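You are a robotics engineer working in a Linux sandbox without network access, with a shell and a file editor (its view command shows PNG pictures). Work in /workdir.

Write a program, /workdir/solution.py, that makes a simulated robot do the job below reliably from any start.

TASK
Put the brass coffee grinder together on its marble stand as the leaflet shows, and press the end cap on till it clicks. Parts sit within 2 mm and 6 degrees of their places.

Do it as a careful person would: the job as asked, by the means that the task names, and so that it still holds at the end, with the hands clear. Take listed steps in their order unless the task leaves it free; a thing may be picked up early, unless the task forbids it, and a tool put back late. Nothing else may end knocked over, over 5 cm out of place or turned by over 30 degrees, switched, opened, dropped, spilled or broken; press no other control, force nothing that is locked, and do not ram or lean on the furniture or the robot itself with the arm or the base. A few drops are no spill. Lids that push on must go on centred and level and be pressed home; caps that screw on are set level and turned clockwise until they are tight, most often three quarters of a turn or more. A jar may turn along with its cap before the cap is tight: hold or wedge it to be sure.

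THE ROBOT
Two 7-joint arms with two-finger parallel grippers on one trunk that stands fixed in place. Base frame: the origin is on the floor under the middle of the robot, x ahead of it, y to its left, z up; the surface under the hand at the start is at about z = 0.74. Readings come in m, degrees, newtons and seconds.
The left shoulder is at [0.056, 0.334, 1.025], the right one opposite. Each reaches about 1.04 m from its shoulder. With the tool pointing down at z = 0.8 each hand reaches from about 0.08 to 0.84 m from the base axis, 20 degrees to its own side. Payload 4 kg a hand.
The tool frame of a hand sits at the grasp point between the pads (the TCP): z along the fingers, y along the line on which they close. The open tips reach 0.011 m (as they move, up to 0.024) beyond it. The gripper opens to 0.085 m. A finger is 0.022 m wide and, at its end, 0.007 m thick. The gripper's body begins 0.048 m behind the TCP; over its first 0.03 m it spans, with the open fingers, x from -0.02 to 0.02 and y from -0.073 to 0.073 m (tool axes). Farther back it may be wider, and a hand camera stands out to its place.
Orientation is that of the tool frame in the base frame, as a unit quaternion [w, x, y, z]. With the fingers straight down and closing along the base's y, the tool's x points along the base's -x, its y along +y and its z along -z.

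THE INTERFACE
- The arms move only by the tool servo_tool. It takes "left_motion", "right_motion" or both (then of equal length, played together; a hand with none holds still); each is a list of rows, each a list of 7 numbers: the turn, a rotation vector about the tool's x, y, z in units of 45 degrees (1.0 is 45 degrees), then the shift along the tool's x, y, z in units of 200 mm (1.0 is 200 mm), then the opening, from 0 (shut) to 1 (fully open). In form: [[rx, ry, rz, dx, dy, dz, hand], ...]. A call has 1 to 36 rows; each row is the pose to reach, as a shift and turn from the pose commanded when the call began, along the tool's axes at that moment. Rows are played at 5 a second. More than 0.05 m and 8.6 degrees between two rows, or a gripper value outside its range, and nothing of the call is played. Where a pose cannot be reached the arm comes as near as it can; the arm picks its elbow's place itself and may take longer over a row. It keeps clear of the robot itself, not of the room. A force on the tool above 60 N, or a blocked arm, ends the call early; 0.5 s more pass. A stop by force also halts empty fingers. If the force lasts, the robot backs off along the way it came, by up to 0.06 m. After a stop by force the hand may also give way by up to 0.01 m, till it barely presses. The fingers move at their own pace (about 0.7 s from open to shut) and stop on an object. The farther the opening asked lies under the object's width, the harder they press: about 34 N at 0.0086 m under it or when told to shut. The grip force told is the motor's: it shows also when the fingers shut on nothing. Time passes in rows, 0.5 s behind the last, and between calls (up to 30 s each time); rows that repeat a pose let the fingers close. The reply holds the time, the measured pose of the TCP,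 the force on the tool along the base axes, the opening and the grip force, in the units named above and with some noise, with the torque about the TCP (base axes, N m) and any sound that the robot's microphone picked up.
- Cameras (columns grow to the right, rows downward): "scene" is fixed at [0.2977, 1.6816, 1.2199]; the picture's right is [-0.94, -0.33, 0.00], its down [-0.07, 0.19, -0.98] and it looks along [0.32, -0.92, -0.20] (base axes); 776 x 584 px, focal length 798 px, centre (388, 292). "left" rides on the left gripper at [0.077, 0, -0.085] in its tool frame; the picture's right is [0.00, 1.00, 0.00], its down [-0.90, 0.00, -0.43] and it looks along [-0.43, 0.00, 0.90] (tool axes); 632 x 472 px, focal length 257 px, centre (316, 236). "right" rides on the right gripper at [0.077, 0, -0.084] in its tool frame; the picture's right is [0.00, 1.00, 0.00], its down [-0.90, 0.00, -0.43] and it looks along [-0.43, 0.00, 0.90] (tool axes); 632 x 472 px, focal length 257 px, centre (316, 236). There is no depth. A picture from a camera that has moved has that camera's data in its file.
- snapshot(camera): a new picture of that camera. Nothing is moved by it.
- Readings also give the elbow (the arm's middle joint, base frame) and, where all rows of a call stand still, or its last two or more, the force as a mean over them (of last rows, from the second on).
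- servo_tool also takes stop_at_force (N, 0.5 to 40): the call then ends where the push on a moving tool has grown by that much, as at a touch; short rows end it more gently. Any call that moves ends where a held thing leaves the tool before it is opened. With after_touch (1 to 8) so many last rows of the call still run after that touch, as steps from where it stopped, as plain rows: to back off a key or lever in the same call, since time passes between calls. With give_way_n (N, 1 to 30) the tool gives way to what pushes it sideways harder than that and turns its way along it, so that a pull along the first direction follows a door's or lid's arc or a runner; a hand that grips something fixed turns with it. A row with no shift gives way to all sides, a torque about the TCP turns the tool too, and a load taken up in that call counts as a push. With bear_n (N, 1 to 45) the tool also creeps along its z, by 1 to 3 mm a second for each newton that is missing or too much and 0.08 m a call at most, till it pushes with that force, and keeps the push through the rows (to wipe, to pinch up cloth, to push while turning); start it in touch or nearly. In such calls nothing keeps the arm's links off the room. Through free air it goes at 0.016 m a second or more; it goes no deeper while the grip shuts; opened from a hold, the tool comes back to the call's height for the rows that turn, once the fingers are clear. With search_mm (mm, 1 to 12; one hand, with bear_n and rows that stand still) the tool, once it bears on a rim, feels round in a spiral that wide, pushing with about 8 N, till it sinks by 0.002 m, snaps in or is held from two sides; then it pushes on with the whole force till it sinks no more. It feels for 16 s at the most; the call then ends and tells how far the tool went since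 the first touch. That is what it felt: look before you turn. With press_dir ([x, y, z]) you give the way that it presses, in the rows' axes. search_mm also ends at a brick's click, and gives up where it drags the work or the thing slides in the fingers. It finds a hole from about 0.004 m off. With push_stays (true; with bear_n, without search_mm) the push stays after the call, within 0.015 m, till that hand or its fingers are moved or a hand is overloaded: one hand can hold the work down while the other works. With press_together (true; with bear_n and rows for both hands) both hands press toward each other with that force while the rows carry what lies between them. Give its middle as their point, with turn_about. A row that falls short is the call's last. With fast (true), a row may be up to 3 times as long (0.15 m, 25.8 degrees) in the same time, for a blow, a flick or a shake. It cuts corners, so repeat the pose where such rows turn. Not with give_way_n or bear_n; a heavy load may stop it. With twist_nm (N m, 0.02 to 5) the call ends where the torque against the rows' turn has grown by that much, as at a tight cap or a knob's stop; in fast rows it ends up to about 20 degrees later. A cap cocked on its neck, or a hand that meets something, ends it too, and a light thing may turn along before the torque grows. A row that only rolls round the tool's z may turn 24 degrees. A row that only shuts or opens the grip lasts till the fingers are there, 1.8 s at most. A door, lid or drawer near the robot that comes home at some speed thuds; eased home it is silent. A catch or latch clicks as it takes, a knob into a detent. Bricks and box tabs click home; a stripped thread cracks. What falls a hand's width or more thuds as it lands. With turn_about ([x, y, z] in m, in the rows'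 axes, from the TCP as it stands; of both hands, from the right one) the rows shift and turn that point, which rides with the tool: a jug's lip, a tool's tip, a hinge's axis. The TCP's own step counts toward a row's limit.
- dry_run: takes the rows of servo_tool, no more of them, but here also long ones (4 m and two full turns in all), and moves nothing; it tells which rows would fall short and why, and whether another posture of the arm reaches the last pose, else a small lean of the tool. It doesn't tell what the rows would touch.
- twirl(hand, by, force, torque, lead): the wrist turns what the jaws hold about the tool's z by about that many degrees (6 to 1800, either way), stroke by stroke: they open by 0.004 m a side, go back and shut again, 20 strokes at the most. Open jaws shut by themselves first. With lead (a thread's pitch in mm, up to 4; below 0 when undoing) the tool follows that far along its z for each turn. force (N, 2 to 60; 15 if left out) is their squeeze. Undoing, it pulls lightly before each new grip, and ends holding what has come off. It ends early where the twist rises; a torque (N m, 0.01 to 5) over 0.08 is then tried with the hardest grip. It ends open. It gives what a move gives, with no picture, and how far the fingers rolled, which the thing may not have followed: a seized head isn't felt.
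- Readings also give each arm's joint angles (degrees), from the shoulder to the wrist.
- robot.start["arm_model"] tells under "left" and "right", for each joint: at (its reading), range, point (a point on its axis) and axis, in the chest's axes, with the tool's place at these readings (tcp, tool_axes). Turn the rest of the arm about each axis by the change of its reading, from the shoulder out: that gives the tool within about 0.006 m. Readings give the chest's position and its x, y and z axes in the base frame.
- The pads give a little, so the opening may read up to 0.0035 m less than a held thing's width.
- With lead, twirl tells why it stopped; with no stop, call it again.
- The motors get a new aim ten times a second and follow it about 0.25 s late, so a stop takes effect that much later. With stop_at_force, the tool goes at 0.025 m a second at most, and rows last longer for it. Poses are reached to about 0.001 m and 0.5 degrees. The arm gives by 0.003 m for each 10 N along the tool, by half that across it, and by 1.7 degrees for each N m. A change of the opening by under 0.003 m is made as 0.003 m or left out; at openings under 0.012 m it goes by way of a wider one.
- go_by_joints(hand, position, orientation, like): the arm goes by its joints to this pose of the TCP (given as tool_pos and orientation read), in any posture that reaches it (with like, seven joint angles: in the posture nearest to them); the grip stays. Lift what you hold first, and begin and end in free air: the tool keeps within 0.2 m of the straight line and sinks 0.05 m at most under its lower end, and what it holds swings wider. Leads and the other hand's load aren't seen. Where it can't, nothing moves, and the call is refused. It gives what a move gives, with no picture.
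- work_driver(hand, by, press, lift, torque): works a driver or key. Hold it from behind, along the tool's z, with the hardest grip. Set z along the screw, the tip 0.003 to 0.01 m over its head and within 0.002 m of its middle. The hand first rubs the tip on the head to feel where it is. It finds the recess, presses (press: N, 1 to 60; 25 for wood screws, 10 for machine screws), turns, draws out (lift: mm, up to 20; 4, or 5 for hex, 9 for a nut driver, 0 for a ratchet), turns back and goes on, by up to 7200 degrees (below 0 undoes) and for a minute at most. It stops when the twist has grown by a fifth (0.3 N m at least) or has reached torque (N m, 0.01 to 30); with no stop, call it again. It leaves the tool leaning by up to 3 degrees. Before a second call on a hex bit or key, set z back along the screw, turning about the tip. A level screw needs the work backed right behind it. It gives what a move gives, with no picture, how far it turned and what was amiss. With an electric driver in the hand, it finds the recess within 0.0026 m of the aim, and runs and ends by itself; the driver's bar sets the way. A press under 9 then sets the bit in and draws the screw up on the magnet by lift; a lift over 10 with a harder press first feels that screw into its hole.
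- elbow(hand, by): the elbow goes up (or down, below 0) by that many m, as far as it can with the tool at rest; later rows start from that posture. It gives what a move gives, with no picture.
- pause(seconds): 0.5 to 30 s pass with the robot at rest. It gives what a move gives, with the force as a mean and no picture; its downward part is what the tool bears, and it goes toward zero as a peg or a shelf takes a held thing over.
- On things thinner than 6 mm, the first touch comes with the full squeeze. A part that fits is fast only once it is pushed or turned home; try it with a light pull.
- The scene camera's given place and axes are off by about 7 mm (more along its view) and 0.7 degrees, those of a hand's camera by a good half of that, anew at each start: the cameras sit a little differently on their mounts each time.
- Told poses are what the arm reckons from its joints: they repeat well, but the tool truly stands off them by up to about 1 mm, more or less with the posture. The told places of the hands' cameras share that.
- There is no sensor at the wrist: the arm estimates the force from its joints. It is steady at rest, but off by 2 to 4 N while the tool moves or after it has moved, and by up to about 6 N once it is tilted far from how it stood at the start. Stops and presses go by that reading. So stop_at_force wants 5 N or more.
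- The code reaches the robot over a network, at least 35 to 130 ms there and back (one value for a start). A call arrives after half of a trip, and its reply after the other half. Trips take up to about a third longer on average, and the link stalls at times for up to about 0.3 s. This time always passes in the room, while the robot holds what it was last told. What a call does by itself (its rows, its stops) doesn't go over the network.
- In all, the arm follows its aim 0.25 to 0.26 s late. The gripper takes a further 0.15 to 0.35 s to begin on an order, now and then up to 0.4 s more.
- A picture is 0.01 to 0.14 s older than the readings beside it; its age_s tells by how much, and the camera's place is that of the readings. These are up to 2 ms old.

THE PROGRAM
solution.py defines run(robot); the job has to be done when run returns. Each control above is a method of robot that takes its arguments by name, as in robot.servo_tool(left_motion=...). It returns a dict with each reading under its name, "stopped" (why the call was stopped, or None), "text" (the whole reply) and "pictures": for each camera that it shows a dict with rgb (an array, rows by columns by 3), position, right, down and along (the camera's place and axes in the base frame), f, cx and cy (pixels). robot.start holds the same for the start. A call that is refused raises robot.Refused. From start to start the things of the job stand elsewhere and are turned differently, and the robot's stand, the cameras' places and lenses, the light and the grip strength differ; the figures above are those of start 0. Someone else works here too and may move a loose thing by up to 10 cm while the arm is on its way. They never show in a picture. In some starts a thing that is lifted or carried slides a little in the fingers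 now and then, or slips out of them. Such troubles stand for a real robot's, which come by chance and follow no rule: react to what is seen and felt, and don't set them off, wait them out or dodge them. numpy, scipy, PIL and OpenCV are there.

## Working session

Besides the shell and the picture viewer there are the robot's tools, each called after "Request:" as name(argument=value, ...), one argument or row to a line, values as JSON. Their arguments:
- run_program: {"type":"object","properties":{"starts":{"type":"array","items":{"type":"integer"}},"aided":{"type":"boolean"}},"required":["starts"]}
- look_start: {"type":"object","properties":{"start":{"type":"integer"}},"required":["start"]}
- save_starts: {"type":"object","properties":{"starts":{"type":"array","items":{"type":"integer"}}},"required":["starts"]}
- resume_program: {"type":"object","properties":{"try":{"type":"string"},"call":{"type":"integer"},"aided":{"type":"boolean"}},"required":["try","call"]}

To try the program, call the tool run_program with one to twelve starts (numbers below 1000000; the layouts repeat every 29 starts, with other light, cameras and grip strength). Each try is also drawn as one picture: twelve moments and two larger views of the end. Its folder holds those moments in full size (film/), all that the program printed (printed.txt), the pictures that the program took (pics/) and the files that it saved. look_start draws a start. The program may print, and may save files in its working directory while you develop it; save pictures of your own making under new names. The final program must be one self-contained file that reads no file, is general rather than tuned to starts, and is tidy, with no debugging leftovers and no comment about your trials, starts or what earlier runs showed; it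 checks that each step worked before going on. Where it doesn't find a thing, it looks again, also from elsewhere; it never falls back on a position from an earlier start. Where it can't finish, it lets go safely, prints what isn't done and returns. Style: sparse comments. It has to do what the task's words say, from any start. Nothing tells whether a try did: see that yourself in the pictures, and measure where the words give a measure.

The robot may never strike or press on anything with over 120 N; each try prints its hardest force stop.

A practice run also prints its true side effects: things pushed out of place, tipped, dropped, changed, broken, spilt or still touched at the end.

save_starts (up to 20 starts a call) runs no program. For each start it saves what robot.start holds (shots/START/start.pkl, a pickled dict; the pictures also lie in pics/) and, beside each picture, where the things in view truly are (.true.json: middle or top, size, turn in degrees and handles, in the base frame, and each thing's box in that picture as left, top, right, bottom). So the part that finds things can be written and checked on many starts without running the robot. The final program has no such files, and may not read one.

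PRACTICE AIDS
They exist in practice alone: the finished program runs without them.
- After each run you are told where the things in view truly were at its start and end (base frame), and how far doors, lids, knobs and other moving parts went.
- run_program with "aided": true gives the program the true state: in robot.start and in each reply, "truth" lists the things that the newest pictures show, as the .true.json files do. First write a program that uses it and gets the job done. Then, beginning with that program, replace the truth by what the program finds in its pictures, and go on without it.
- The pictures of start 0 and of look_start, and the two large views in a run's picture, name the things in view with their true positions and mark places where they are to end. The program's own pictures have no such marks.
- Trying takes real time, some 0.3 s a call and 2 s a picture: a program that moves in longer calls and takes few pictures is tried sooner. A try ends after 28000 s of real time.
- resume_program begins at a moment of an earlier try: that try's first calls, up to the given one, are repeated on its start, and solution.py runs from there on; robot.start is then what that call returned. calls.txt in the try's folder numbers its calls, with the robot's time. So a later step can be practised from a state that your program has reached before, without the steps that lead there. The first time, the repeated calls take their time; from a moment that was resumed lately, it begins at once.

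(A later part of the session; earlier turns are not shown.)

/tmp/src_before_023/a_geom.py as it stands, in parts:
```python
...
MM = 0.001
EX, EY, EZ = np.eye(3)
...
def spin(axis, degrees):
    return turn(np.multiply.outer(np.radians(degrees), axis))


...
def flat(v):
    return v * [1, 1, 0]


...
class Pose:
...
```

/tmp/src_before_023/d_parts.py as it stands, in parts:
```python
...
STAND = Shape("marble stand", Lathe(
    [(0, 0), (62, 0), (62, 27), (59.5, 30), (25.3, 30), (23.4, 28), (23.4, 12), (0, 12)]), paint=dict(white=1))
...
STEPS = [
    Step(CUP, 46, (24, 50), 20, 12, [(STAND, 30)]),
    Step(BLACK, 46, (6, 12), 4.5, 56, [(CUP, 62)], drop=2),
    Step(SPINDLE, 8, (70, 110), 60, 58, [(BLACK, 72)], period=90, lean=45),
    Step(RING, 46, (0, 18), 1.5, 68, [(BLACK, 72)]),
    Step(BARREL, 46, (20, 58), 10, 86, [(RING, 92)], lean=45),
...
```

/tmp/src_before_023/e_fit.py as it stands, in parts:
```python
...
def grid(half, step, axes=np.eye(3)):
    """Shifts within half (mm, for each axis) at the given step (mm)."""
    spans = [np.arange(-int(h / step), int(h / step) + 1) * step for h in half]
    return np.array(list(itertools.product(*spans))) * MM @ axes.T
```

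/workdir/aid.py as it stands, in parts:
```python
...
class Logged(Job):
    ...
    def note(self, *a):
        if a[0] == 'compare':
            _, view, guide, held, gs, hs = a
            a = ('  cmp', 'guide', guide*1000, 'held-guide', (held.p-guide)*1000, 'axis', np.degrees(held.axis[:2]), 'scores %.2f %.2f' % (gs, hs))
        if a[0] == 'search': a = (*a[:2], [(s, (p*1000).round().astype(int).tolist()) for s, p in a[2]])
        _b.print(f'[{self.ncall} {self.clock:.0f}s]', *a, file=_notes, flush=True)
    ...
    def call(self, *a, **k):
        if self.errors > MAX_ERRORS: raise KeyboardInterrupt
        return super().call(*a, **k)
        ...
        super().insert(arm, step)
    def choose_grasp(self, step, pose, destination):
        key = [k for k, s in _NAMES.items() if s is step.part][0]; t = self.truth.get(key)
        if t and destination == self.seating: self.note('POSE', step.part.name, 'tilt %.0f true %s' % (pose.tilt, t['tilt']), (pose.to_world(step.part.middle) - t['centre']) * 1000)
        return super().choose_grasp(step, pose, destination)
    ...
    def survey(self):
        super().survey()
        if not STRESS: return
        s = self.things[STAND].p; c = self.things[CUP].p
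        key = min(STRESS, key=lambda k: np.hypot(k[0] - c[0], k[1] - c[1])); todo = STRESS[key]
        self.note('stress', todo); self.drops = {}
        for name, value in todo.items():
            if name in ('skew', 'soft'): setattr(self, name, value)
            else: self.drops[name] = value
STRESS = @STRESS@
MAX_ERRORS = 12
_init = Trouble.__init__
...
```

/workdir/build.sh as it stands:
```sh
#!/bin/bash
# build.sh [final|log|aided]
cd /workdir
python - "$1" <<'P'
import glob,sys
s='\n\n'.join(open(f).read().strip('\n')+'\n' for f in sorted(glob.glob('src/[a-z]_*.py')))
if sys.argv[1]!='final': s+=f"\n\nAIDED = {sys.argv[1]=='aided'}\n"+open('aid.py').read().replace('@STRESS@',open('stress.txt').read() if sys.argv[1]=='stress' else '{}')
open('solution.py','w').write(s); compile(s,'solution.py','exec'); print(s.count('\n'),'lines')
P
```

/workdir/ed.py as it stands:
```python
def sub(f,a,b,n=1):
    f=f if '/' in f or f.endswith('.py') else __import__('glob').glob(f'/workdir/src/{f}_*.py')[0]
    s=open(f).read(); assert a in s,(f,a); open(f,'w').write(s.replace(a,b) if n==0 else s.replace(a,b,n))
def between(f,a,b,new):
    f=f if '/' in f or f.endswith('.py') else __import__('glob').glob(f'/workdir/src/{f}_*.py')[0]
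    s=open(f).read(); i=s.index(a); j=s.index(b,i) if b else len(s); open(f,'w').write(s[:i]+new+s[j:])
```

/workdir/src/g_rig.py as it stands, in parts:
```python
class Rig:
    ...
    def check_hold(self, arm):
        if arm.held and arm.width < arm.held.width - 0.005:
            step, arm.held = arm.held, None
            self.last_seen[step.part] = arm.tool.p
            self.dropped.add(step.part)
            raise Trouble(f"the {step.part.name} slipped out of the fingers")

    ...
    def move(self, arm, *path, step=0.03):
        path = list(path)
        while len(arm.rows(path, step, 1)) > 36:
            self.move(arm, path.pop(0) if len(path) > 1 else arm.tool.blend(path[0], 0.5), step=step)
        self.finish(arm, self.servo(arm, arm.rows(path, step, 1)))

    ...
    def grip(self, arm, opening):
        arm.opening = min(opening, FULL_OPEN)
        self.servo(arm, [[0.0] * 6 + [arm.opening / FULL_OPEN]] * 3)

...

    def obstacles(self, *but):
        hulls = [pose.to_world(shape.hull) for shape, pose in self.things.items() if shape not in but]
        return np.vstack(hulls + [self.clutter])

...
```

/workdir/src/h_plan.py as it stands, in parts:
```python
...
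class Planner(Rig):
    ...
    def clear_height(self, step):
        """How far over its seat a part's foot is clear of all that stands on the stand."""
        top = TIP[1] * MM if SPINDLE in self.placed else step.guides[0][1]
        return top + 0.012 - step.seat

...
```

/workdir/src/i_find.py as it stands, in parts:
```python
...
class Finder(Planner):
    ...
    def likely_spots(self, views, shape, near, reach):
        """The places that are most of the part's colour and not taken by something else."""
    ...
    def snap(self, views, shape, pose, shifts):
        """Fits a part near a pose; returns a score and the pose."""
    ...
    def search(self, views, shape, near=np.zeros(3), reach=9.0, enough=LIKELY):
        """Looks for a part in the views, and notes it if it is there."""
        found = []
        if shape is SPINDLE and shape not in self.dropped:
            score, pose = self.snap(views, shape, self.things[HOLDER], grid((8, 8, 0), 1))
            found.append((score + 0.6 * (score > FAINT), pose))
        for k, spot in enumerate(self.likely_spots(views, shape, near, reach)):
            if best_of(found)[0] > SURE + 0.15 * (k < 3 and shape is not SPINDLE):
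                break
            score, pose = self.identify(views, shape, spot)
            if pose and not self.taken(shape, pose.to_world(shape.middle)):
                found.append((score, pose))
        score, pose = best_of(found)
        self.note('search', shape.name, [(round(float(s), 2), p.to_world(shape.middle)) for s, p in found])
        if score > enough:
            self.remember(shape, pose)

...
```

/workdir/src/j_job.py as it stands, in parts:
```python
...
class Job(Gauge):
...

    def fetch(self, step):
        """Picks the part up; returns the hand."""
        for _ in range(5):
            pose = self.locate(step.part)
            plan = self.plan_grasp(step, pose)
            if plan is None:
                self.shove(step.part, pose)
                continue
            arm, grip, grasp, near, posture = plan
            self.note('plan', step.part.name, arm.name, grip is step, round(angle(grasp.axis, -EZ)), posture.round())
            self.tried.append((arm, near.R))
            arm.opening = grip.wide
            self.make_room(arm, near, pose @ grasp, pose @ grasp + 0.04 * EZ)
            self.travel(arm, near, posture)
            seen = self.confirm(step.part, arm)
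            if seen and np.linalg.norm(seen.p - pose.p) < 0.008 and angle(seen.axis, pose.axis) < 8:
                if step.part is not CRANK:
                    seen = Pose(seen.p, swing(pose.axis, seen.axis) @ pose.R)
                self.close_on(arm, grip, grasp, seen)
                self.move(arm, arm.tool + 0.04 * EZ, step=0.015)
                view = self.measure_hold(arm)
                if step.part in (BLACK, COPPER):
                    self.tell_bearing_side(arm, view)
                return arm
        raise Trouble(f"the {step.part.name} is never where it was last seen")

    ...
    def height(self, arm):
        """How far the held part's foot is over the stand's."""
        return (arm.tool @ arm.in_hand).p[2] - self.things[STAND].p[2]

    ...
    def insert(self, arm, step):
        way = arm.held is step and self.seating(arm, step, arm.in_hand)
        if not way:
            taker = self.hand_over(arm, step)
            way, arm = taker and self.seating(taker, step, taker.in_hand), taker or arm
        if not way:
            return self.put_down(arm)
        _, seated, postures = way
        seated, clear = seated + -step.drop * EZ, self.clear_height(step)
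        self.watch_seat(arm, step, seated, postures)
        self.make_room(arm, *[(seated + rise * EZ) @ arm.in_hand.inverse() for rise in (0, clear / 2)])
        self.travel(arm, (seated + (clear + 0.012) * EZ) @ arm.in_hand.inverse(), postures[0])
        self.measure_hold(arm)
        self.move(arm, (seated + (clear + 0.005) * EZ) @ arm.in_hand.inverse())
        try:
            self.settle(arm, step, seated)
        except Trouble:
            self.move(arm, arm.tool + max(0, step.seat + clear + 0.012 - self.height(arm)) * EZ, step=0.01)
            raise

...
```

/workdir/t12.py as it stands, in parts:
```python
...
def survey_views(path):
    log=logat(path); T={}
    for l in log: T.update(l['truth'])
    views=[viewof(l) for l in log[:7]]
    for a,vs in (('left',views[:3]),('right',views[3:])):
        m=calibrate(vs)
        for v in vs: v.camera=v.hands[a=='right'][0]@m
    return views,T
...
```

```bash
cd /workdir && export OMP_NUM_THREADS=1 && cat > e2.py <<'E'
from ed import *
sub('t12.py',"for l in log: T.update(l['truth'])","for l in log[::-1]: T.update(l['truth'])")
sub('i','''        for k, spot in enumerate(self.likely_spots(views, shape, near, reach)):''','''        if shape in self.dropped and self.over_stand(near):
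            seat = self.seat(next(step for step in STEPS if step.part is shape))
            found.append(self.snap(views, shape, Pose(seat.p, spin(EZ, -90)), grid((2, 2, 8), 1) + 8 * MM * EZ))
        for k, spot in enumerate(self.likely_spots(views, shape, near, reach)):''')
sub('g','''    def obstacles(self, *but):''','''    def over_stand(self, point):
        return STAND in self.things and np.linalg.norm(flat(point - self.things[STAND].p)) < 0.025

    def obstacles(self, *but):''')
sub('j','''                self.move(arm, arm.tool + 0.04 * EZ, step=0.015)
''','''                self.lift(arm, step, 0.04)
''')
sub('j','''    def fetch(self, step):''','''    def lift(self, arm, step, least=0.0):
        """Raises the hand by so much at least; over the stand, till its part is clear of what stands there."""
        if self.over_stand((arm.tool @ arm.in_hand).p):
            least = max(least, step.seat + self.clear_height(step) + 0.012 - self.height(arm))
        self.move(arm, arm.tool + least * EZ, step=0.012)

    def fetch(self, step):''')
sub('j','''            self.move(arm, arm.tool + max(0, step.seat + clear + 0.012 - self.height(arm)) * EZ, step=0.01)
''','''            if not arm.held:
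                self.grip(arm, step.width + 0.014)
            self.lift(arm, step)
''')
sub('aid.py','''    def choose_grasp(self''','''    mids = ()
    def align(self, arm, seated, guide, entry):
        key = next((k for k in self.mids if arm.held.part.name.startswith(k)), None)
        if key:
            self.mids.remove(key); self.note('DROP mid', key)
            self.grip(arm, arm.held.width + 0.014); self.call('pause', seconds=1.0); arm.width = 0; self.check_hold(arm)
        return super().align(arm, seated, guide, entry)
    def choose_grasp(self''')
sub('aid.py',"if name in ('skew', 'soft')","if name in ('skew', 'soft', 'mids')")
sub('aid.py',"MAX_ERRORS = 12","MAX_ERRORS = 14")
E
python e2.py; cat > stress.txt <<'E'
{(0.563, 0.083): {'skew': 40, 'mids': ['cup', 'burr', 'red']}, (0.531, 0.165): {'mids': ['black', 'barrel', 'lid'], 'skew': -12},
 (0.541, 0.161): {'mids': ['copper', 'crank'], 'end': (72, 60, 40)}, (0.665, 0.26): {'mids': ['spindle', 'end'], 'skew': -18, 'burr': (0, 0, 0)},
 (0.532, 0.252): {'barrel': (0, 0, 0), 'lid': (0, 0, 0), 'red': (0, 0, 0), 'skew': 12}, (0.553, 0.2): {'black': (0, 0, 0), 'copper': (0, 0, 0), 'end': (0, 0, 0), 'crank': (0,0,0)}}
E
./build.sh stress; timeout 500 python t12.py '021_*' '020_*' | cut -c1-200 | grep -v clutter | tail -30; python mock.py 0 0 0 7 1 | tail -3
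```

```text
2116 lines
021_start127 board [-0.6  1.9] 0.0 1.4s
021_start128 board [0.9 1. ] 0.1 1.4s
021_start129 board [-0.4  0.9] -0.0 1.4s
021_start130 board [-0.6  0.7] -0.1 1.4s
021_start133 board [-0.8  2.5] -0.2 1.4s
      burr ring       [0.46, 0.63, 0.53, 0.49, 0.53, 0.18, 0.46, 0.11, 0.15, 0.09, 0.1, 0.23, 0.15, 0.12, 0.13] err [ 0.1 -1.6 -0. ] tilt 0/0 yaw 0 5.8s
021_start135 board [-0.  -0.3] -0.0 1.4s
021_start138 board [0.1 0.9] 0.1 1.4s
021_start139 board [0.2 0.8] 0.0 1.5s
021_start140 board [-0.6 -0. ] -0.1 1.5s
021_start141 board [-0.7  0.5] -0.1 1.4s
020_start0 board [0.6 0.7] -0.1 1.5s
020_start1 board [-0.4  0.2] -0.2 1.6s
020_start15 board [-0.   0.7] 0.0 1.6s
020_start18 board [-0.2 -0.2] -0.1 1.5s
020_start20 board [-0.9 -0.1] -0.2 1.5s
020_start23 board [0.  0.8] -0.0 1.5s
020_start5 board [-0.3  1. ] -0.0 1.5s
020_start7 board [-0.   1.3] -0.1 1.5s
marble stand    n 20 true min 0.80 med 0.94 wrong max 0.19 t 2.9
cup             n 20 true min 1.06 med 1.22 wrong max 0.72 t 0.7
barrel          n 20 true min 0.92 med 0.99 wrong max 0.76 t 0.6
black bearing   n 20 true min 0.75 med 0.85 wrong max 0.44 t 2.2
copper bearing  n 20 true min 0.81 med 0.94 wrong max 0.27 t 0.9
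burr ring       n 20 true min 0.63 med 0.79 wrong max 0.53 t 3.5
lid             n 20 true min 0.91 med 1.03 wrong max 0.53 t 0.6
crank           n 20 true min 0.75 med 0.89 wrong max 0.58 t 6.3
spindle         n 20 true min 1.18 med 1.29 wrong max 0.00 t 0.2
red collar      n 20 true min 0.96 med 1.03 wrong max 0.41 t 0.3
end cap         n 20 true min 0.83 med 0.94 wrong max 0.52 t 0.5
0 OK   336s 183c cpu 13 near 0.19 Pl Pr drag-37 cup:l30 blac:r0 spin:l60 burr:l45 barr:l60 Pr Pl copp:l30 lid:l0 red :l0 cran:l0 end :r0 Pl
7 OK   377s 193c cpu 31 near 0.17 Pl Pr cup:l30 blac:r0 spin:l60 Pl burr:l45 barr:r45 copp:l30 lid:r0 red :l45 Pr cran:l*90 H30 end :r0
1 OK   323s 177c cpu 10 near 0.19 Pl Pr cup:l30 blac:r30 spin:r60 burr:l45 barr:l60 copp:l30 lid:r0 red :l30 cran:l15 end :r0 Pl
```

Request:
run_program(
  starts=[1,5,15,18,20,10],
  aided=true,
)

```text
start 1: the program ran to its end; ended at 759 s after 665 calls; force stops 0; side effects: none; picture: runs/023_start1/film.png
truly, at the start (base frame, m): marble stand middle [0.539, -0.189, 0.767], turned 13.0 degrees; grinder cup middle [0.563, 0.083, 0.777], turned -125.0 degrees; black bearing middle [0.738, -0.378, 0.76], turned 66.0 degrees; burr spindle middle [0.67, -0.185, 0.827], turned -90.0 degrees; burr ring middle [0.743, 0.198, 0.764], turned 55.0 degrees; grinder barrel middle [0.487, -0.062, 0.771], turned -167.0 degrees; copper bearing middle [0.75, 0.064, 0.76], turned -154.0 degrees; domed lid middle [0.523, -0.313, 0.762], turned -47.0 degrees; red collar middle [0.453, 0.225, 0.744], turned -108.0 degrees; grinder crank middle [0.601, 0.359, 0.766], turned -160.0 degrees; end cap middle [0.727, -0.218, 0.761], turned 36.0 degrees; grinder board middle [0.685, -0.025, 0.753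], turned -90.0 degrees
truly, at the end (base frame, m): marble stand middle [0.539, -0.189, 0.767], turned 13.0 degrees; grinder cup middle [0.54, -0.189, 0.789], turned -134.0 degrees; black bearing middle [0.54, -0.189, 0.816], turned 144.0 degrees; burr ring middle [0.54, -0.189, 0.832], turned 57.0 degrees; grinder barrel middle [0.54, -0.189, 0.869], turned -133.0 degrees; copper bearing middle [0.541, -0.189, 0.902], turned -133.0 degrees; domed lid middle [0.54, -0.189, 0.916], turned -13.0 degrees; red collar middle [0.54, -0.189, 0.931], turned -50.0 degrees; grinder crank middle [0.54, -0.222, 0.948], turned -91.0 degrees; end cap middle [0.541, -0.189, 0.958], turned 28.0 degrees
truly, parts that move: brown mailer left inner wall turns from 90 (shut) to 0 (open) degrees: 0 at the start, 0 to 0 on the way, 0 at the end; brown mailer left lid wing turns from 90 (shut) to 0 (open) degrees: 0 at the start, 0 to 0 on the way, 0 at the end; brown mailer left back ear turns from 90 (shut) to 0 (open) degrees: 0 at the start, 0 to 0 on the way, 0 at the end
Trying again: the cup slipped out of the fingers
Trying again: the burr ring slipped out of the fingers
Trying again: the red collar slipped out of the fingers
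placed 10 clicked True cpu 86

start 5: the program ran to its end; ended at 717 s after 354 calls; force stops 0; side effects: none; picture: runs/023_start5/film.png
truly, at the start (base frame, m): marble stand middle [0.607, 0.047, 0.767], turned -102.0 degrees; grinder cup middle [0.531, 0.165, 0.765], turned -24.0 degrees; black bearing middle [0.727, -0.348, 0.76], turned 54.0 degrees; burr spindle middle [0.72, -0.135, 0.827], turned -90.0 degrees; burr ring middle [0.72, 0.195, 0.764], turned -38.0 degrees; grinder barrel middle [0.653, -0.079, 0.783], turned -6.0 degrees; copper bearing middle [0.796, 0.246, 0.76], turned -164.0 degrees; domed lid middle [0.632, -0.215, 0.762], turned 180.0 degrees; red collar middle [0.743, 0.431, 0.756], turned 32.0 degrees; grinder crank middle [0.779, 0.349, 0.766], turned 27.0 degrees; end cap middle [0.775, -0.251, 0.761], turned 156.0 degrees; grinder board middle [0.735, 0.025, 0.753], turned -90.0 degrees
truly, at the end (base frame, m): marble stand middle [0.607, 0.047, 0.767], turned -102.0 degrees; grinder cup middle [0.608, 0.047, 0.789], turned 8.0 degrees; black bearing middle [0.608, 0.047, 0.816], turned 68.0 degrees; burr spindle middle [0.72, -0.135, 0.827], turned -90.0 degrees; burr ring middle [0.72, 0.195, 0.764], turned -37.0 degrees; grinder barrel middle [0.653, -0.079, 0.783], turned -6.0 degrees; copper bearing middle [0.796, 0.246, 0.76], turned -164.0 degrees; domed lid middle [0.632, -0.215, 0.762], turned 180.0 degrees; grinder crank middle [0.779, 0.349, 0.766], turned 27.0 degrees; end cap middle [0.775, -0.251, 0.761], turned 156.0 degrees; grinder board middle [0.735, 0.025, 0.753], turned -90.0 degrees; grinder leaflet middle [1.039, 0.041, 0.873], turned -83.0 degrees
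truly, parts that move: brown mailer left inner wall turns from 90 (shut) to 0 (open) degrees: 0 at the start, 0 to 0 on the way, 0 at the end; brown mailer left lid wing turns from 90 (shut) to 0 (open) degrees: 0 at the start, 0 to 0 on the way, 0 at the end
Trying again: the black bearing slipped out of the fingers
Trying again: the black bearing slipped out of the fingers
Trying again: neither hand can get there
Trying again: neither hand can get there
Trying again: neither hand can get there
Trying again: neither hand can get there
Trying again: the black bearing is nowhere to be seen
Trying again: the black bearing is nowhere to be seen
Trying again: the black bearing is nowhere to be seen
Trying again: the black bearing is nowhere to be seen
KeyboardInterrupt
placed 1 clicked False cpu 233

start 15: the program ran to its end; ended at 445 s after 317 calls; force stops 0; side effects: none; picture: runs/023_start15/film.png
truly, at the start (base frame, m): marble stand middle [0.527, -0.052, 0.767], turned -118.0 degrees; grinder cup middle [0.541, 0.161, 0.777], turned -78.0 degrees; black bearing middle [0.74, -0.301, 0.76], turned -95.0 degrees; burr spindle middle [0.67, -0.135, 0.827], turned -90.0 degrees; burr ring middle [0.719, 0.222, 0.764], turned 5.0 degrees; grinder barrel middle [0.487, -0.29, 0.771], turned -109.0 degrees; copper bearing middle [0.739, 0.292, 0.76], turned -173.0 degrees; domed lid middle [0.619, -0.234, 0.762], turned 130.0 degrees; red collar middle [0.565, 0.391, 0.756], turned -141.0 degrees; grinder crank middle [0.755, 0.378, 0.766], turned 84.0 degrees; end cap middle [0.723, -0.21, 0.761], turned 167.0 degrees; grinder board middle [0.685, 0.025, 0.753], turned -90.0 degrees
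truly, at the end (base frame, m): marble stand middle [0.541, -0.053, 0.767], turned -117.0 degrees; grinder cup middle [0.542, -0.053, 0.789], turned -90.0 degrees; black bearing middle [0.542, -0.052, 0.816], turned -52.0 degrees; burr spindle middle [0.542, -0.053, 0.884], turned -90.0 degrees; burr ring middle [0.542, -0.052, 0.832], turned -25.0 degrees; grinder barrel middle [0.542, -0.053, 0.869], turned -109.0 degrees; copper bearing middle [0.542, -0.053, 0.902], turned 163.0 degrees; domed lid middle [0.619, -0.234, 0.762], turned 131.0 degrees; red collar middle [0.565, 0.391, 0.756], turned -141.0 degrees; grinder crank middle [0.755, 0.378, 0.766], turned 84.0 degrees; end cap middle [0.723, -0.21, 0.761], turned 167.0 degrees; grinder board middle [0.685, 0.025, 0.753], turned -90.0 degrees
truly, parts that move: brown mailer left inner wall turns from 90 (shut) to 0 (open) degrees: 0 at the start, 0 to 0 on the way, 0 at the end; brown mailer left wall top turns from 90 (shut) to 0 (open) degrees: 0 at the start, 0 to 0 on the way, 0 at the end; brown mailer left lid wing turns from 90 (shut) to 0 (open) degrees: 0 at the start, 0 to 0 on the way, 0 at the end
Trying again: the copper bearing slipped out of the fingers
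Trying again: neither hand can get there
Trying again: neither hand can get there
Trying again: neither hand can get there
Trying again: neither hand can get there
Trying again: neither hand can get there
Trying again: neither hand can get there
Trying again: neither hand can get there
Trying again: neither hand can get there
Trying again: neither hand can get there
Trying again: neither hand can get there
Trying again: neither hand can get there
<run_path>.Trouble: the copper bearing could not be fitted
placed 5 clicked False cpu 119

start 18: the program ran to its end; ended at 768 s after 425 calls; force stops 0; side effects: none; picture: runs/023_start18/film.png
truly, at the start (base frame, m): marble stand middle [0.572, -0.106, 0.767], turned 34.0 degrees; grinder cup middle [0.665, 0.26, 0.777], turned -17.0 degrees; black bearing middle [0.647, -0.435, 0.76], turned 69.0 degrees; burr spindle middle [0.67, -0.235, 0.827], turned -90.0 degrees; burr ring middle [0.741, 0.122, 0.764], turned 39.0 degrees; grinder barrel middle [0.495, -0.234, 0.771], turned -9.0 degrees; copper bearing middle [0.65, 0.034, 0.76], turned 26.0 degrees; domed lid middle [0.484, -0.391, 0.75], turned 179.0 degrees; red collar middle [0.567, 0.139, 0.756], turned 73.0 degrees; grinder crank middle [0.531, 0.271, 0.766], turned 151.0 degrees; end cap middle [0.741, -0.456, 0.761], turned 78.0 degrees
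truly, at the end (base frame, m): marble stand middle [0.572, -0.106, 0.767], turned 34.0 degrees; grinder cup middle [0.572, -0.107, 0.789], turned -33.0 degrees; black bearing middle [0.571, -0.106, 0.816], turned 84.0 degrees; burr spindle middle [0.573, -0.107, 0.893], turned -71.0 degrees; burr ring middle [0.741, 0.122, 0.764], turned 39.0 degrees; grinder barrel middle [0.495, -0.234, 0.771], turned -9.0 degrees; copper bearing middle [0.65, 0.034, 0.76], turned 26.0 degrees; domed lid middle [0.484, -0.391, 0.75], turned 179.0 degrees; red collar middle [0.567, 0.139, 0.756], turned 73.0 degrees; grinder crank middle [0.531, 0.271, 0.766], turned 151.0 degrees; end cap middle [0.741, -0.456, 0.761], turned 78.0 degrees; grinder board middle [0.685, -0.075, 0.753], turned -90.0 degrees; grinder leaflet middle [0.979, -0.027, 0.873], turned -89.0 degrees
truly, parts that move: brown mailer left inner wall turns from 90 (shut) to 0 (open) degrees: 0 at the start, 0 to 0 on the way, 0 at the end; brown mailer left lid wing turns from 90 (shut) to 0 (open) degrees: 0 at the start, 0 to 0 on the way, 0 at the end
Trying again: the spindle slipped out of the fingers
Trying again: the spindle is nowhere to be seen
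Trying again: the spindle is nowhere to be seen
Trying again: the spindle is nowhere to be seen
Trying again: the spindle is nowhere to be seen
Trying again: the spindle is nowhere to be seen
Trying again: the spindle is nowhere to be seen
Trying again: the spindle is nowhere to be seen
KeyboardInterrupt
placed 2 clicked False cpu 256

start 20: the program ran to its end; ended at 891 s after 621 calls; force stops 0; side effects: gift pestil tipped; gift pestil was pushed out of place; picture: runs/023_start20/film.png
truly, at the start (base frame, m): marble stand middle [0.572, -0.058, 0.767], turned -64.0 degrees; grinder cup middle [0.532, 0.252, 0.777], turned 127.0 degrees; black bearing middle [0.755, -0.22, 0.76], turned 103.0 degrees; burr spindle middle [0.67, -0.235, 0.827], turned -90.0 degrees; burr ring middle [0.638, 0.163, 0.764], turned 125.0 degrees; grinder barrel middle [0.525, -0.244, 0.783], turned -23.0 degrees; copper bearing middle [0.744, 0.104, 0.76], turned 50.0 degrees; domed lid middle [0.538, -0.378, 0.762], turned -66.0 degrees; red collar middle [0.553, 0.186, 0.756], turned -107.0 degrees; grinder crank middle [0.496, 0.163, 0.754], turned 61.0 degrees; end cap middle [0.713, -0.415, 0.761], turned -81.0 degrees; grinder board middle [0.685, -0.075, 0.753], turned -90.0 degrees
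truly, at the end (base frame, m): marble stand middle [0.572, -0.058, 0.767], turned -64.0 degrees; grinder cup middle [0.572, -0.057, 0.789], turned 128.0 degrees; black bearing middle [0.571, -0.057, 0.816], turned 149.0 degrees; burr spindle middle [0.572, -0.056, 0.884], turned -103.0 degrees; burr ring middle [0.571, -0.056, 0.832], turned -42.0 degrees; grinder barrel middle [0.576, -0.065, 0.871], turned -37.0 degrees; copper bearing middle [0.744, 0.104, 0.76], turned 50.0 degrees; domed lid middle [0.538, -0.378, 0.762], turned -66.0 degrees; red collar middle [0.553, 0.186, 0.756], turned -107.0 degrees; grinder crank middle [0.496, 0.163, 0.754], turned 61.0 degrees; end cap middle [0.713, -0.415, 0.761], turned -81.0 degrees; fruit leather pack middle [0.62, 0.1, 0.794], turned -4.0 degrees; grinder board middle [0.685, -0.075, 0.753], turned -90.0 degrees; grinder leaflet middle [0.989, -0.044, 0.873], turned -86.0 degrees
truly, parts that move: brown mailer left inner wall turns from 90 (shut) to 0 (open) degrees: 0 at the start, 0 to 0 on the way, 0 at the end; brown mailer left lid wing turns from 90 (shut) to 0 (open) degrees: 0 at the start, 0 to 0 on the way, 0 at the end; brown mailer left back ear turns from 90 (shut) to 0 (open) degrees: 0 at the start, 0 to 0 on the way, 0 at the end
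Trying again: the barrel slipped out of the fingers
Trying again: the fingers did not close on the barrel
Trying again: the barrel does not go down on its seat
Trying again: the barrel does not go down on its seat
Trying again: the fingers did not close on the barrel
Trying again: the barrel does not go down on its seat
Trying again: the barrel is nowhere to be seen
Trying again: the barrel is nowhere to be seen
Trying again: the barrel is nowhere to be seen
<run_path>.Trouble: the barrel could not be fitted
placed 4 clicked False cpu 132

start 10: the program ran to its end; ended at 498 s after 326 calls; force stops 0; side effects: none; picture: runs/023_start10/film.png
truly, at the start (base frame, m): marble stand middle [0.535, 0.053, 0.767], turned -106.0 degrees; grinder cup middle [0.553, 0.2, 0.777], turned -132.0 degrees; black bearing middle [0.737, -0.069, 0.76], turned -169.0 degrees; burr spindle middle [0.67, -0.085, 0.827], turned -90.0 degrees; burr ring middle [0.763, 0.328, 0.764], turned -93.0 degrees; grinder barrel middle [0.575, -0.099, 0.783], turned 136.0 degrees; copper bearing middle [0.67, 0.203, 0.76], turned -74.0 degrees; domed lid middle [0.561, -0.315, 0.762], turned -56.0 degrees; red collar middle [0.707, 0.468, 0.756], turned 149.0 degrees; grinder crank middle [0.488, 0.349, 0.761], turned 32.0 degrees; end cap middle [0.741, -0.198, 0.761], turned 117.0 degrees; grinder board middle [0.685, 0.075, 0.753], turned -90.0 degrees
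truly, at the end (base frame, m): marble stand middle [0.535, 0.053, 0.767], turned -106.0 degrees; grinder cup middle [0.535, 0.054, 0.789], turned -132.0 degrees; black bearing middle [0.534, 0.053, 0.816], turned 166.0 degrees; burr spindle middle [0.535, 0.053, 0.884], turned -90.0 degrees; burr ring middle [0.535, 0.053, 0.832], turned -135.0 degrees; grinder barrel middle [0.536, 0.053, 0.869], turned 137.0 degrees; copper bearing middle [0.535, 0.054, 0.902], turned -89.0 degrees; domed lid middle [0.561, -0.315, 0.762], turned -56.0 degrees; grinder crank middle [0.488, 0.349, 0.761], turned 32.0 degrees; end cap middle [0.741, -0.198, 0.761], turned 117.0 degrees; grinder board middle [0.685, 0.075, 0.753], turned -90.0 degrees
truly, parts that move: brown mailer left inner wall turns from 90 (shut) to 0 (open) degrees: 0 at the start, 0 to 0 on the way, 0 at the end; brown mailer left wall top turns from 90 (shut) to 0 (open) degrees: 0 at the start, 0 to 0 on the way, 0 at the end; brown mailer left lid wing turns from 90 (shut) to 0 (open) degrees: 0 at the start, 0 to 0 on the way, 0 at the end
Trying again: the black bearing slipped out of the fingers
Trying again: the fingers did not close on the black bearing
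Trying again: the fingers did not close on the black bearing
Trying again: the copper bearing slipped out of the fingers
Trying again: neither hand can get there
Trying again: neither hand can get there
Trying again: neither hand can get there
Trying again: neither hand can get there
Trying again: neither hand can get there
Trying again: neither hand can get there
Trying again: neither hand can get there
Trying again: neither hand can get there
Trying again: neither hand can get there
Trying again: neither hand can get there
Trying again: neither hand can get there
<run_path>.Trouble: the copper bearing could not be fitted
placed 5 clicked False cpu 136
```

```bash
cd /workdir && python summ.py '023_*' | cut -c1-900; for s in 5 15 10; do echo "--- $s"; grep -vE "^\[[0-9]+ [0-9]+s\]  +(mouth|held|moved|push|eased|refused|reply)|park|go_by" runs/023_start$s/notes.txt | awk '/DROP/{f=1} f' | cut -c1-170 | head -24; done
```

```text
start1 |cup L30 DROP !slip R15 a3>1 |blac R30 a2>3 |spin R60 a3>8 P13/31.9N >-1 yaw140 |burr L45 L45 DROP !slip L60 a2>0 |barr L60 a3>1 |copp L30 a5>2 |lid R0 a5>-0 |red L30 DROP !slip R0 a3>-0 |cran L15 e1 e2 e3 e4 a2>5 P2/5.5N >-1 yaw-91 yaw-91 |end R0 a3>0 P7/22.9N >-1 yaw-98 aim yaw-92 aim yaw-91
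start10 |cup L30 a2>0 |blac L45 DROP !slip R60 !grasp L0 !grasp L0 a2>2 |spin R60 a2>8 P16/37.1N >-0 |burr L45 a2>-0 |barr L60 a2>0 |copp L30 DROP !slip !neither hand can get there !neither hand can get there !neither hand can get there !neither hand can get there !neither hand can get there !neither hand can get there !neither hand can get there !neither hand can get there !neither hand can get there !neither hand can get there !neither hand can get there !the copper bearing could not be fitted
start15 |cup drag L30 a3>1 |blac R30 a2>3 |spin R60 a3>10 P15/27.4N >-2 |burr L45 a2>0 |barr R60 a2>1 |copp L30 DROP !slip !neither hand can get there !neither hand can get there !neither hand can get there !neither hand can get there !neither hand can get there !neither hand can get there !neither hand can get there !neither hand can get there !neither hand can get there !neither hand can get there !neither hand can get there !the copper bearing could not be fitted
start18 |cup L30 a2>1 |blac R30 a3>2 |spin R60 DROP !slip !the right arm cannot reach there !unseen !the right arm cannot reach there !unseen !the right arm cannot reach there !unseen !the right arm cannot reach there !unseen !the right arm cannot reach there !unseen !the right arm cannot reach there !unseen !the right arm cannot reach there !unseen
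start20 |cup L30 a3>2 |blac R30 a2>2 |spin R60 a2>9 P15/33.6N >-1 yaw-102 |burr L45 !ref a3>2 |barr R60 DROP !slip !the right arm cannot reach there R120 R45 !grasp R75 !ref !the barrel does not go down on its seat !the barrel does not go down on its seat R60 R60 R90 L90 !grasp R15 R60 L60 !the barrel does not go down on its seat L60 !the right arm cannot reach there !unseen !the right arm cannot reach there !unseen !the right arm cannot reach there !unseen !the barrel could not be fitted
start5 |cup L30 L30 a3>1 |blac R30 !slip R0 DROP !slip !neither hand can get there !neither hand can get there !neither hand can get there !neither hand can get there shove !the right arm cannot reach there !unseen !the right arm cannot reach there !unseen !the right arm cannot reach there !unseen !the right arm cannot reach there !unseen !the right arm cannot reach there
--- 5
[102 162s] DROP mid black
[104 165s] TROUBLE the black bearing slipped out of the fingers
[112 184s] search black bearing [(0.81, [608, 46, 816]), (0.3, [592, 114, 775]), (0.25, [677, -57, 775]), (0.18, [622, -75, 775])]
[112 184s] POSE black bearing tilt 0 true 0 [-0.1 -0.1  0. ]
[112 184s] TROUBLE neither hand can get there
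[116 195s] search black bearing [(0.83, [608, 46, 817]), (0.28, [587, 112, 775]), (0.25, [676, -59, 775]), (0.18, [622, -76, 775])]
[116 195s] POSE black bearing tilt 0 true 0 [-0.  -0.2  1. ]
[116 195s] TROUBLE neither hand can get there
[120 207s] search black bearing [(0.86, [608, 46, 817]), (0.29, [591, 113, 775]), (0.26, [675, -55, 775]), (0.2, [623, -75, 775])]
[120 207s] POSE black bearing tilt 0 true 0 [0.2 0.  1. ]
[120 207s] TROUBLE neither hand can get there
[124 218s] search black bearing [(0.85, [608, 46, 817]), (0.29, [592, 113, 775]), (0.28, [675, -56, 775]), (0.18, [623, -75, 775])]
[124 218s] POSE black bearing tilt 0 true 0 [-0.  -0.3  1. ]
[124 218s] TROUBLE neither hand can get there
[128 230s] search black bearing [(0.86, [608, 46, 817]), (0.29, [591, 113, 775]), (0.25, [676, -58, 775]), (0.2, [623, -75, 775])]
[128 230s] POSE black bearing tilt 0 true 0 [-0.  0.  1.]
[128 230s] shove black bearing left [-57.   15.3   0. ] 50
[131 248s] confirm black bearing 0.96 [-0.6  0.2 -0. ] 0
[142 273s] search black bearing [(0.24, [588, 115, 775]), (0.23, [672, -56, 775]), (0.17, [627, -77, 775]), (0.13, [696, 15, 760])]
[158 296s] search black bearing [(0.27, [792, -558, 748]), (0.27, [590, 114, 775]), (0.16, [631, -34, 760]), (0.14, [863, 14, 760]), (0.27, [824, -574, 763]), (0.2, [579,
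[172 325s] search black bearing [(0.29, [792, -558, 748]), (0.16, [630, -34, 760]), (0.26, [590, 114, 775]), (0.14, [863, 14, 760]), (0.22, [579, 292, 775]), (0.18, [584,
[178 346s] TROUBLE the right arm cannot reach there
[184 355s] search black bearing [(0.28, [784, -556, 763]), (0.18, [627, -28, 775]), (0.26, [590, 114, 775]), (0.14, [863, 14, 760]), (0.15, [587, 242, 760]), (0.27, [820,
[184 355s] TROUBLE the black bearing is nowhere to be seen
--- 15
[267 318s] DROP mid copper
[269 321s] TROUBLE the copper bearing slipped out of the fingers
[277 332s] search copper bearing [(0.86, [543, -53, 902]), (0.24, [540, 81, 760])]
[277 332s] POSE copper bearing tilt 0 true 0 [1.  0.1 0. ]
[277 332s] TROUBLE neither hand can get there
[281 342s] search copper bearing [(0.84, [543, -53, 903]), (0.38, [580, 67, 775])]
[281 342s] POSE copper bearing tilt 0 true 0 [ 0.9 -0.4  1. ]
[281 342s] TROUBLE neither hand can get there
[285 352s] search copper bearing [(0.88, [543, -53, 902]), (0.67, [541, -8, 790]), (0.37, [581, 67, 775])]
[285 352s] POSE copper bearing tilt 0 true 0 [1.  0.4 0. ]
[285 352s] TROUBLE neither hand can get there
[289 363s] search copper bearing [(0.84, [543, -53, 902]), (0.23, [541, -14, 790]), (0.33, [575, 65, 775])]
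[289 363s] POSE copper bearing tilt 0 true 0 [ 1.3  0.3 -0. ]
[289 363s] TROUBLE neither hand can get there
[293 373s] search copper bearing [(0.85, [543, -53, 902]), (0.68, [541, -7, 790]), (0.23, [539, 76, 760])]
[293 373s] POSE copper bearing tilt 0 true 0 [ 1.1  0.4 -0. ]
[293 373s] TROUBLE neither hand can get there
[297 384s] search copper bearing [(0.87, [543, -53, 902]), (0.71, [541, -7, 790]), (0.38, [581, 65, 775])]
[297 384s] POSE copper bearing tilt 0 true 0 [1.1 0.3 0. ]
[297 384s] TROUBLE neither hand can get there
[301 396s] search copper bearing [(0.88, [543, -53, 902]), (0.45, [531, -15, 805]), (0.22, [574, 71, 760]), (0.44, [575, -17, 805])]
[301 396s] POSE copper bearing tilt 0 true 0 [1.2 0.1 0. ]
[301 396s] TROUBLE neither hand can get there
[305 409s] search copper bearing [(0.88, [543, -53, 902]), (0.43, [534, -9, 805]), (0.27, [542, 75, 760]), (0.44, [576, -27, 805])]
--- 10
[56 109s] DROP black 0 0 0
[63 118s] TROUBLE the black bearing slipped out of the fingers
[68 127s] search black bearing [(0.75, [536, 54, 819]), (0.23, [538, 122, 775]), (0.15, [538, -66, 760]), (0.13, [411, 37, 748])]
[68 127s] POSE black bearing tilt 0 true 13 [-0.8 -0.1 -1. ]
[68 127s] plan black bearing right True 60 [ 59.  62. -25.  75.  77.  91.  40.]
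[71 133s] confirm black bearing 0.65 [ 6.4 -2.  -0. ] 0
[71 133s] search black bearing [(0.79, [535, 55, 822]), (0.35, [587, 38, 805]), (0.2, [612, -4, 760]), (0.28, [535, -70, 748]), (0.19, [526, 132, 748]), (0.21, [486, 66, 
[76 141s] grasp 0.0005691306214681738 0.0412
[79 144s] TROUBLE the fingers did not close on the black bearing
[79 144s] POSE black bearing tilt 0 true 12 [-2.5  1.1  3. ]
[79 144s] plan black bearing left True 0 [  16.   42.  -25.   76.   18.   66. -133.]
[85 158s] confirm black bearing 0.81 [0.5 1.1 0. ] 0
[88 163s] grasp 0.0004955926806530036 0.0412
[90 166s] TROUBLE the fingers did not close on the black bearing
[90 166s] POSE black bearing tilt 0 true 12 [-1.   2.2  3. ]
[90 166s] plan black bearing left True 0 [ 16.  42. -25.  76.  18.  66. -88.]
[92 170s] confirm black bearing 0.8 [ 0.8 -0.3 -0. ] 0
[97 176s] hold 0.47 [0.5 0.4 2.8] [-1.6 12.5  0.2]
[97 176s] side [0.504, 0.372]
[103 185s] hold 0.5 [-0.1  0.2  0.3] [-0.8  0.   0.2]
[109 188s] align cup [2.1 0.5 7.2] 0.6
[113 190s] align cup [ 0.3 -0.2  4. ] 0.2
[115 193s] entered 0 -4.4 [-0.6  0.3 -0.4]
[117 194s] lowered 2.5 [-1.3 -0.9 -1.8]
```

```bash
cd /workdir && for s in 18 20; do echo "--- $s"; grep -vE "^\[[0-9]+ [0-9]+s\]  +(mouth|held|moved|push|eased|refused|reply)|park|go_by" runs/023_start$s/notes.txt | awk '/DROP/{f=1} f' | cut -c1-190 | head -$((s==18?6:50)); done; grep -E "aim|TRUE grinder crank" runs/023_start1/notes.txt | cut -c1-120
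```

```text
--- 18
[111 145s] DROP mid spindle
[113 148s] TROUBLE the spindle slipped out of the fingers
[121 158s] search spindle [(0.23, [574, -109, 900]), (0.19, [647, -113, 791]), (0.17, [498, -73, 791]), (0.19, [592, -82, 791]), (0.23, [589, -31, 791]), (0.2, [584, -36, 760]), (0.21, [609,
[135 182s] search spindle [(0.26, [574, -107, 892]), (0.26, [807, -607, 751]), (0.28, [800, -684, 750]), (0.12, [603, -562, 749]), (0.22, [620, -49, 791]), (0.17, [527, 343, 749]), (0.14, [3
[149 210s] search spindle [(0.29, [574, -108, 892]), (0.29, [825, -626, 748]), (0.31, [799, -683, 751]), (0.23, [620, -48, 791]), (0.18, [503, -86, 791]), (0.28, [807, -627, 749]), (0.27, [7
[155 228s] TROUBLE the right arm cannot reach there
--- 20
[219 260s] DROP barrel 0 0 0
[225 269s] TROUBLE the barrel slipped out of the fingers
[231 276s] search barrel [(0.34, [574, -60, 869]), (0.5, [584, -32, 803]), (0.35, [574, 44, 783])]
[248 299s] search barrel [(0.37, [574, -60, 869]), (0.7, [882, -583, 763]), (0.14, [596, -10, 805]), (0.17, [497, 148, 764])]
[264 320s] search barrel [(0.43, [574, -60, 869]), (0.64, [882, -582, 763]), (0.25, [593, -32, 804]), (0.14, [494, 166, 763])]
[270 332s] TROUBLE the right arm cannot reach there
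[276 339s] search barrel [(0.45, [574, -60, 869]), (0.63, [883, -580, 762]), (0.2, [594, -26, 804]), (0.19, [500, 156, 763])]
[276 339s] POSE barrel tilt 91 true 12 [ 306.8 -516.3 -109.1]
[276 339s] plan barrel right True 120 [-27.  68. -25.  40.  21.  46.   6.]
[280 354s] confirm barrel 0.69 [ 5.3  1.5 -1.5] 89
[280 354s] search barrel [(0.67, [887, -580, 762])]
[285 363s] hold 0.4 [ 7.3  0.  -0.1] [ -0.1 -10.6   0.1]
[290 375s] hold 0.54 [-3.1 -0.1  5.9] [ 0.1  9.  -0.1]
[293 382s] POSE barrel tilt 90 true 12 [  64.3 -276.4  -95.6]
[293 382s] plan barrel right True 45 [-37.  68. -25.  54. -19.  81. 140.]
[297 400s] confirm barrel 0.77 [-1.2 -6.4 -3.4] 88
[297 400s] search barrel [(0.8, [641, -353, 775])]
[300 405s] grasp 0.0008786126219655522 0.0493
[302 408s] TROUBLE the fingers did not close on the barrel
[302 408s] POSE barrel tilt 88 true 12 [  63.5 -282.7  -97.7]
[302 408s] plan barrel right True 75 [-21.  55. -25.  62.   9.  71. 107.]
[305 412s] confirm barrel 0.9 [2.3 5.4 2.7] 89
[310 419s] hold 0.5 [ 4.7 -0.3  9. ] [ 0.1 -5.2 -0.2]
[315 433s] hold 0.51 [ 0.2 -0.6  0.5] [ 0.2  0.6 -0.6]
[323 438s] hold 0.51 [-0.2  0.   0.4] [ 0.1 -0.1 -0.3]
[329 442s] hold 0.51 [ 0.2 -0.1 -0.2] [ 0.1  0.3 -0.2]
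[335 446s] hold 0.52 [ 0.1 -0.1 -0.2] [ 0.   0.3 -0.1]
[341 450s] hold 0.52 [-0.2  0.1  0.2] [-0.  -0.4  0.1]
[341 450s] TROUBLE the barrel does not go down on its seat
[346 456s] hold 0.52 [ 0.2 -0.  -0.3] [ 0.   0.4 -0. ]
[353 461s] hold 0.52 [-0.2  0.1  0.3] [-0.  -0.3  0.1]
[359 464s] hold 0.52 [ 0.3 -0.1 -0.4] [ 0.   0.6 -0.2]
[365 469s] hold 0.57 [ 1.7 -0.  -0.1] [-0.   2.2  0.1]
[371 473s] hold 0.61 [ 0.7 -0.1 -1.5] [0.  3.  0.1]
[371 473s] TROUBLE the barrel does not go down on its seat
[376 479s] hold 0.59 [-0.   0.4 -0.2] [-0.1  0.5  0.4]
[380 488s] POSE barrel tilt 15 true 12 [-116.1 -135.6  -92.7]
[380 488s] plan barrel right True 60 [-36.  46. -25. 111. -36.  47. -44.]
[383 491s] confirm barrel 0.14 [ 2.2 -2.2 -3. ] 14
[383 491s] search barrel []
[388 499s] search barrel [(0.85, [461, -161, 766]), (0.07, [520, -84, 805])]
[388 499s] POSE barrel tilt 97 true 12 [-114.8  -97.1 -104.5]
[388 499s] plan barrel right True 60 [-24.  50. -25.  97. -21.  56. 105.]
[391 515s] confirm barrel 0.94 [ 0.3  5.9 -8.7] 95
[391 515s] POSE barrel tilt 95 true 12 [-114.5  -91.4 -111.9]
[391 515s] plan barrel right True 90 [  1.  35. -25. 108.  15.  39.  56.]
[394 521s] confirm barrel 0.58 [-2.4 -3.8  3.8] 93
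[394 521s] search barrel [(0.97, [459, -138, 763])]
[394 521s] POSE barrel tilt 91 true 12 [-116.6  -73.6 -107.7]
[394 521s] plan barrel left True 90 [  38.   68.  -25.   35.   12.   90. -141.]
[572 664s] TRUE grinder crank [  0. -31.] z -2 tilt 1 yaw -91.0
[574 664s] TRUE grinder crank [  0. -31.] z -2 tilt 1 yaw -91.0
[638 721s] TRUE grinder crank [ -4. -31.] z -7 tilt 5 yaw -98.0
[638 721s] aim right -8.864990715489967 10.0 0
[650 737s] TRUE grinder crank [  0. -33.] z -7 tilt 5 yaw -92.0
[650 737s] aim right -2.5549463126311025 12.554946312631103 0
[662 752s] TRUE grinder crank [  1. -33.] z -7 tilt 5 yaw -91.0
```

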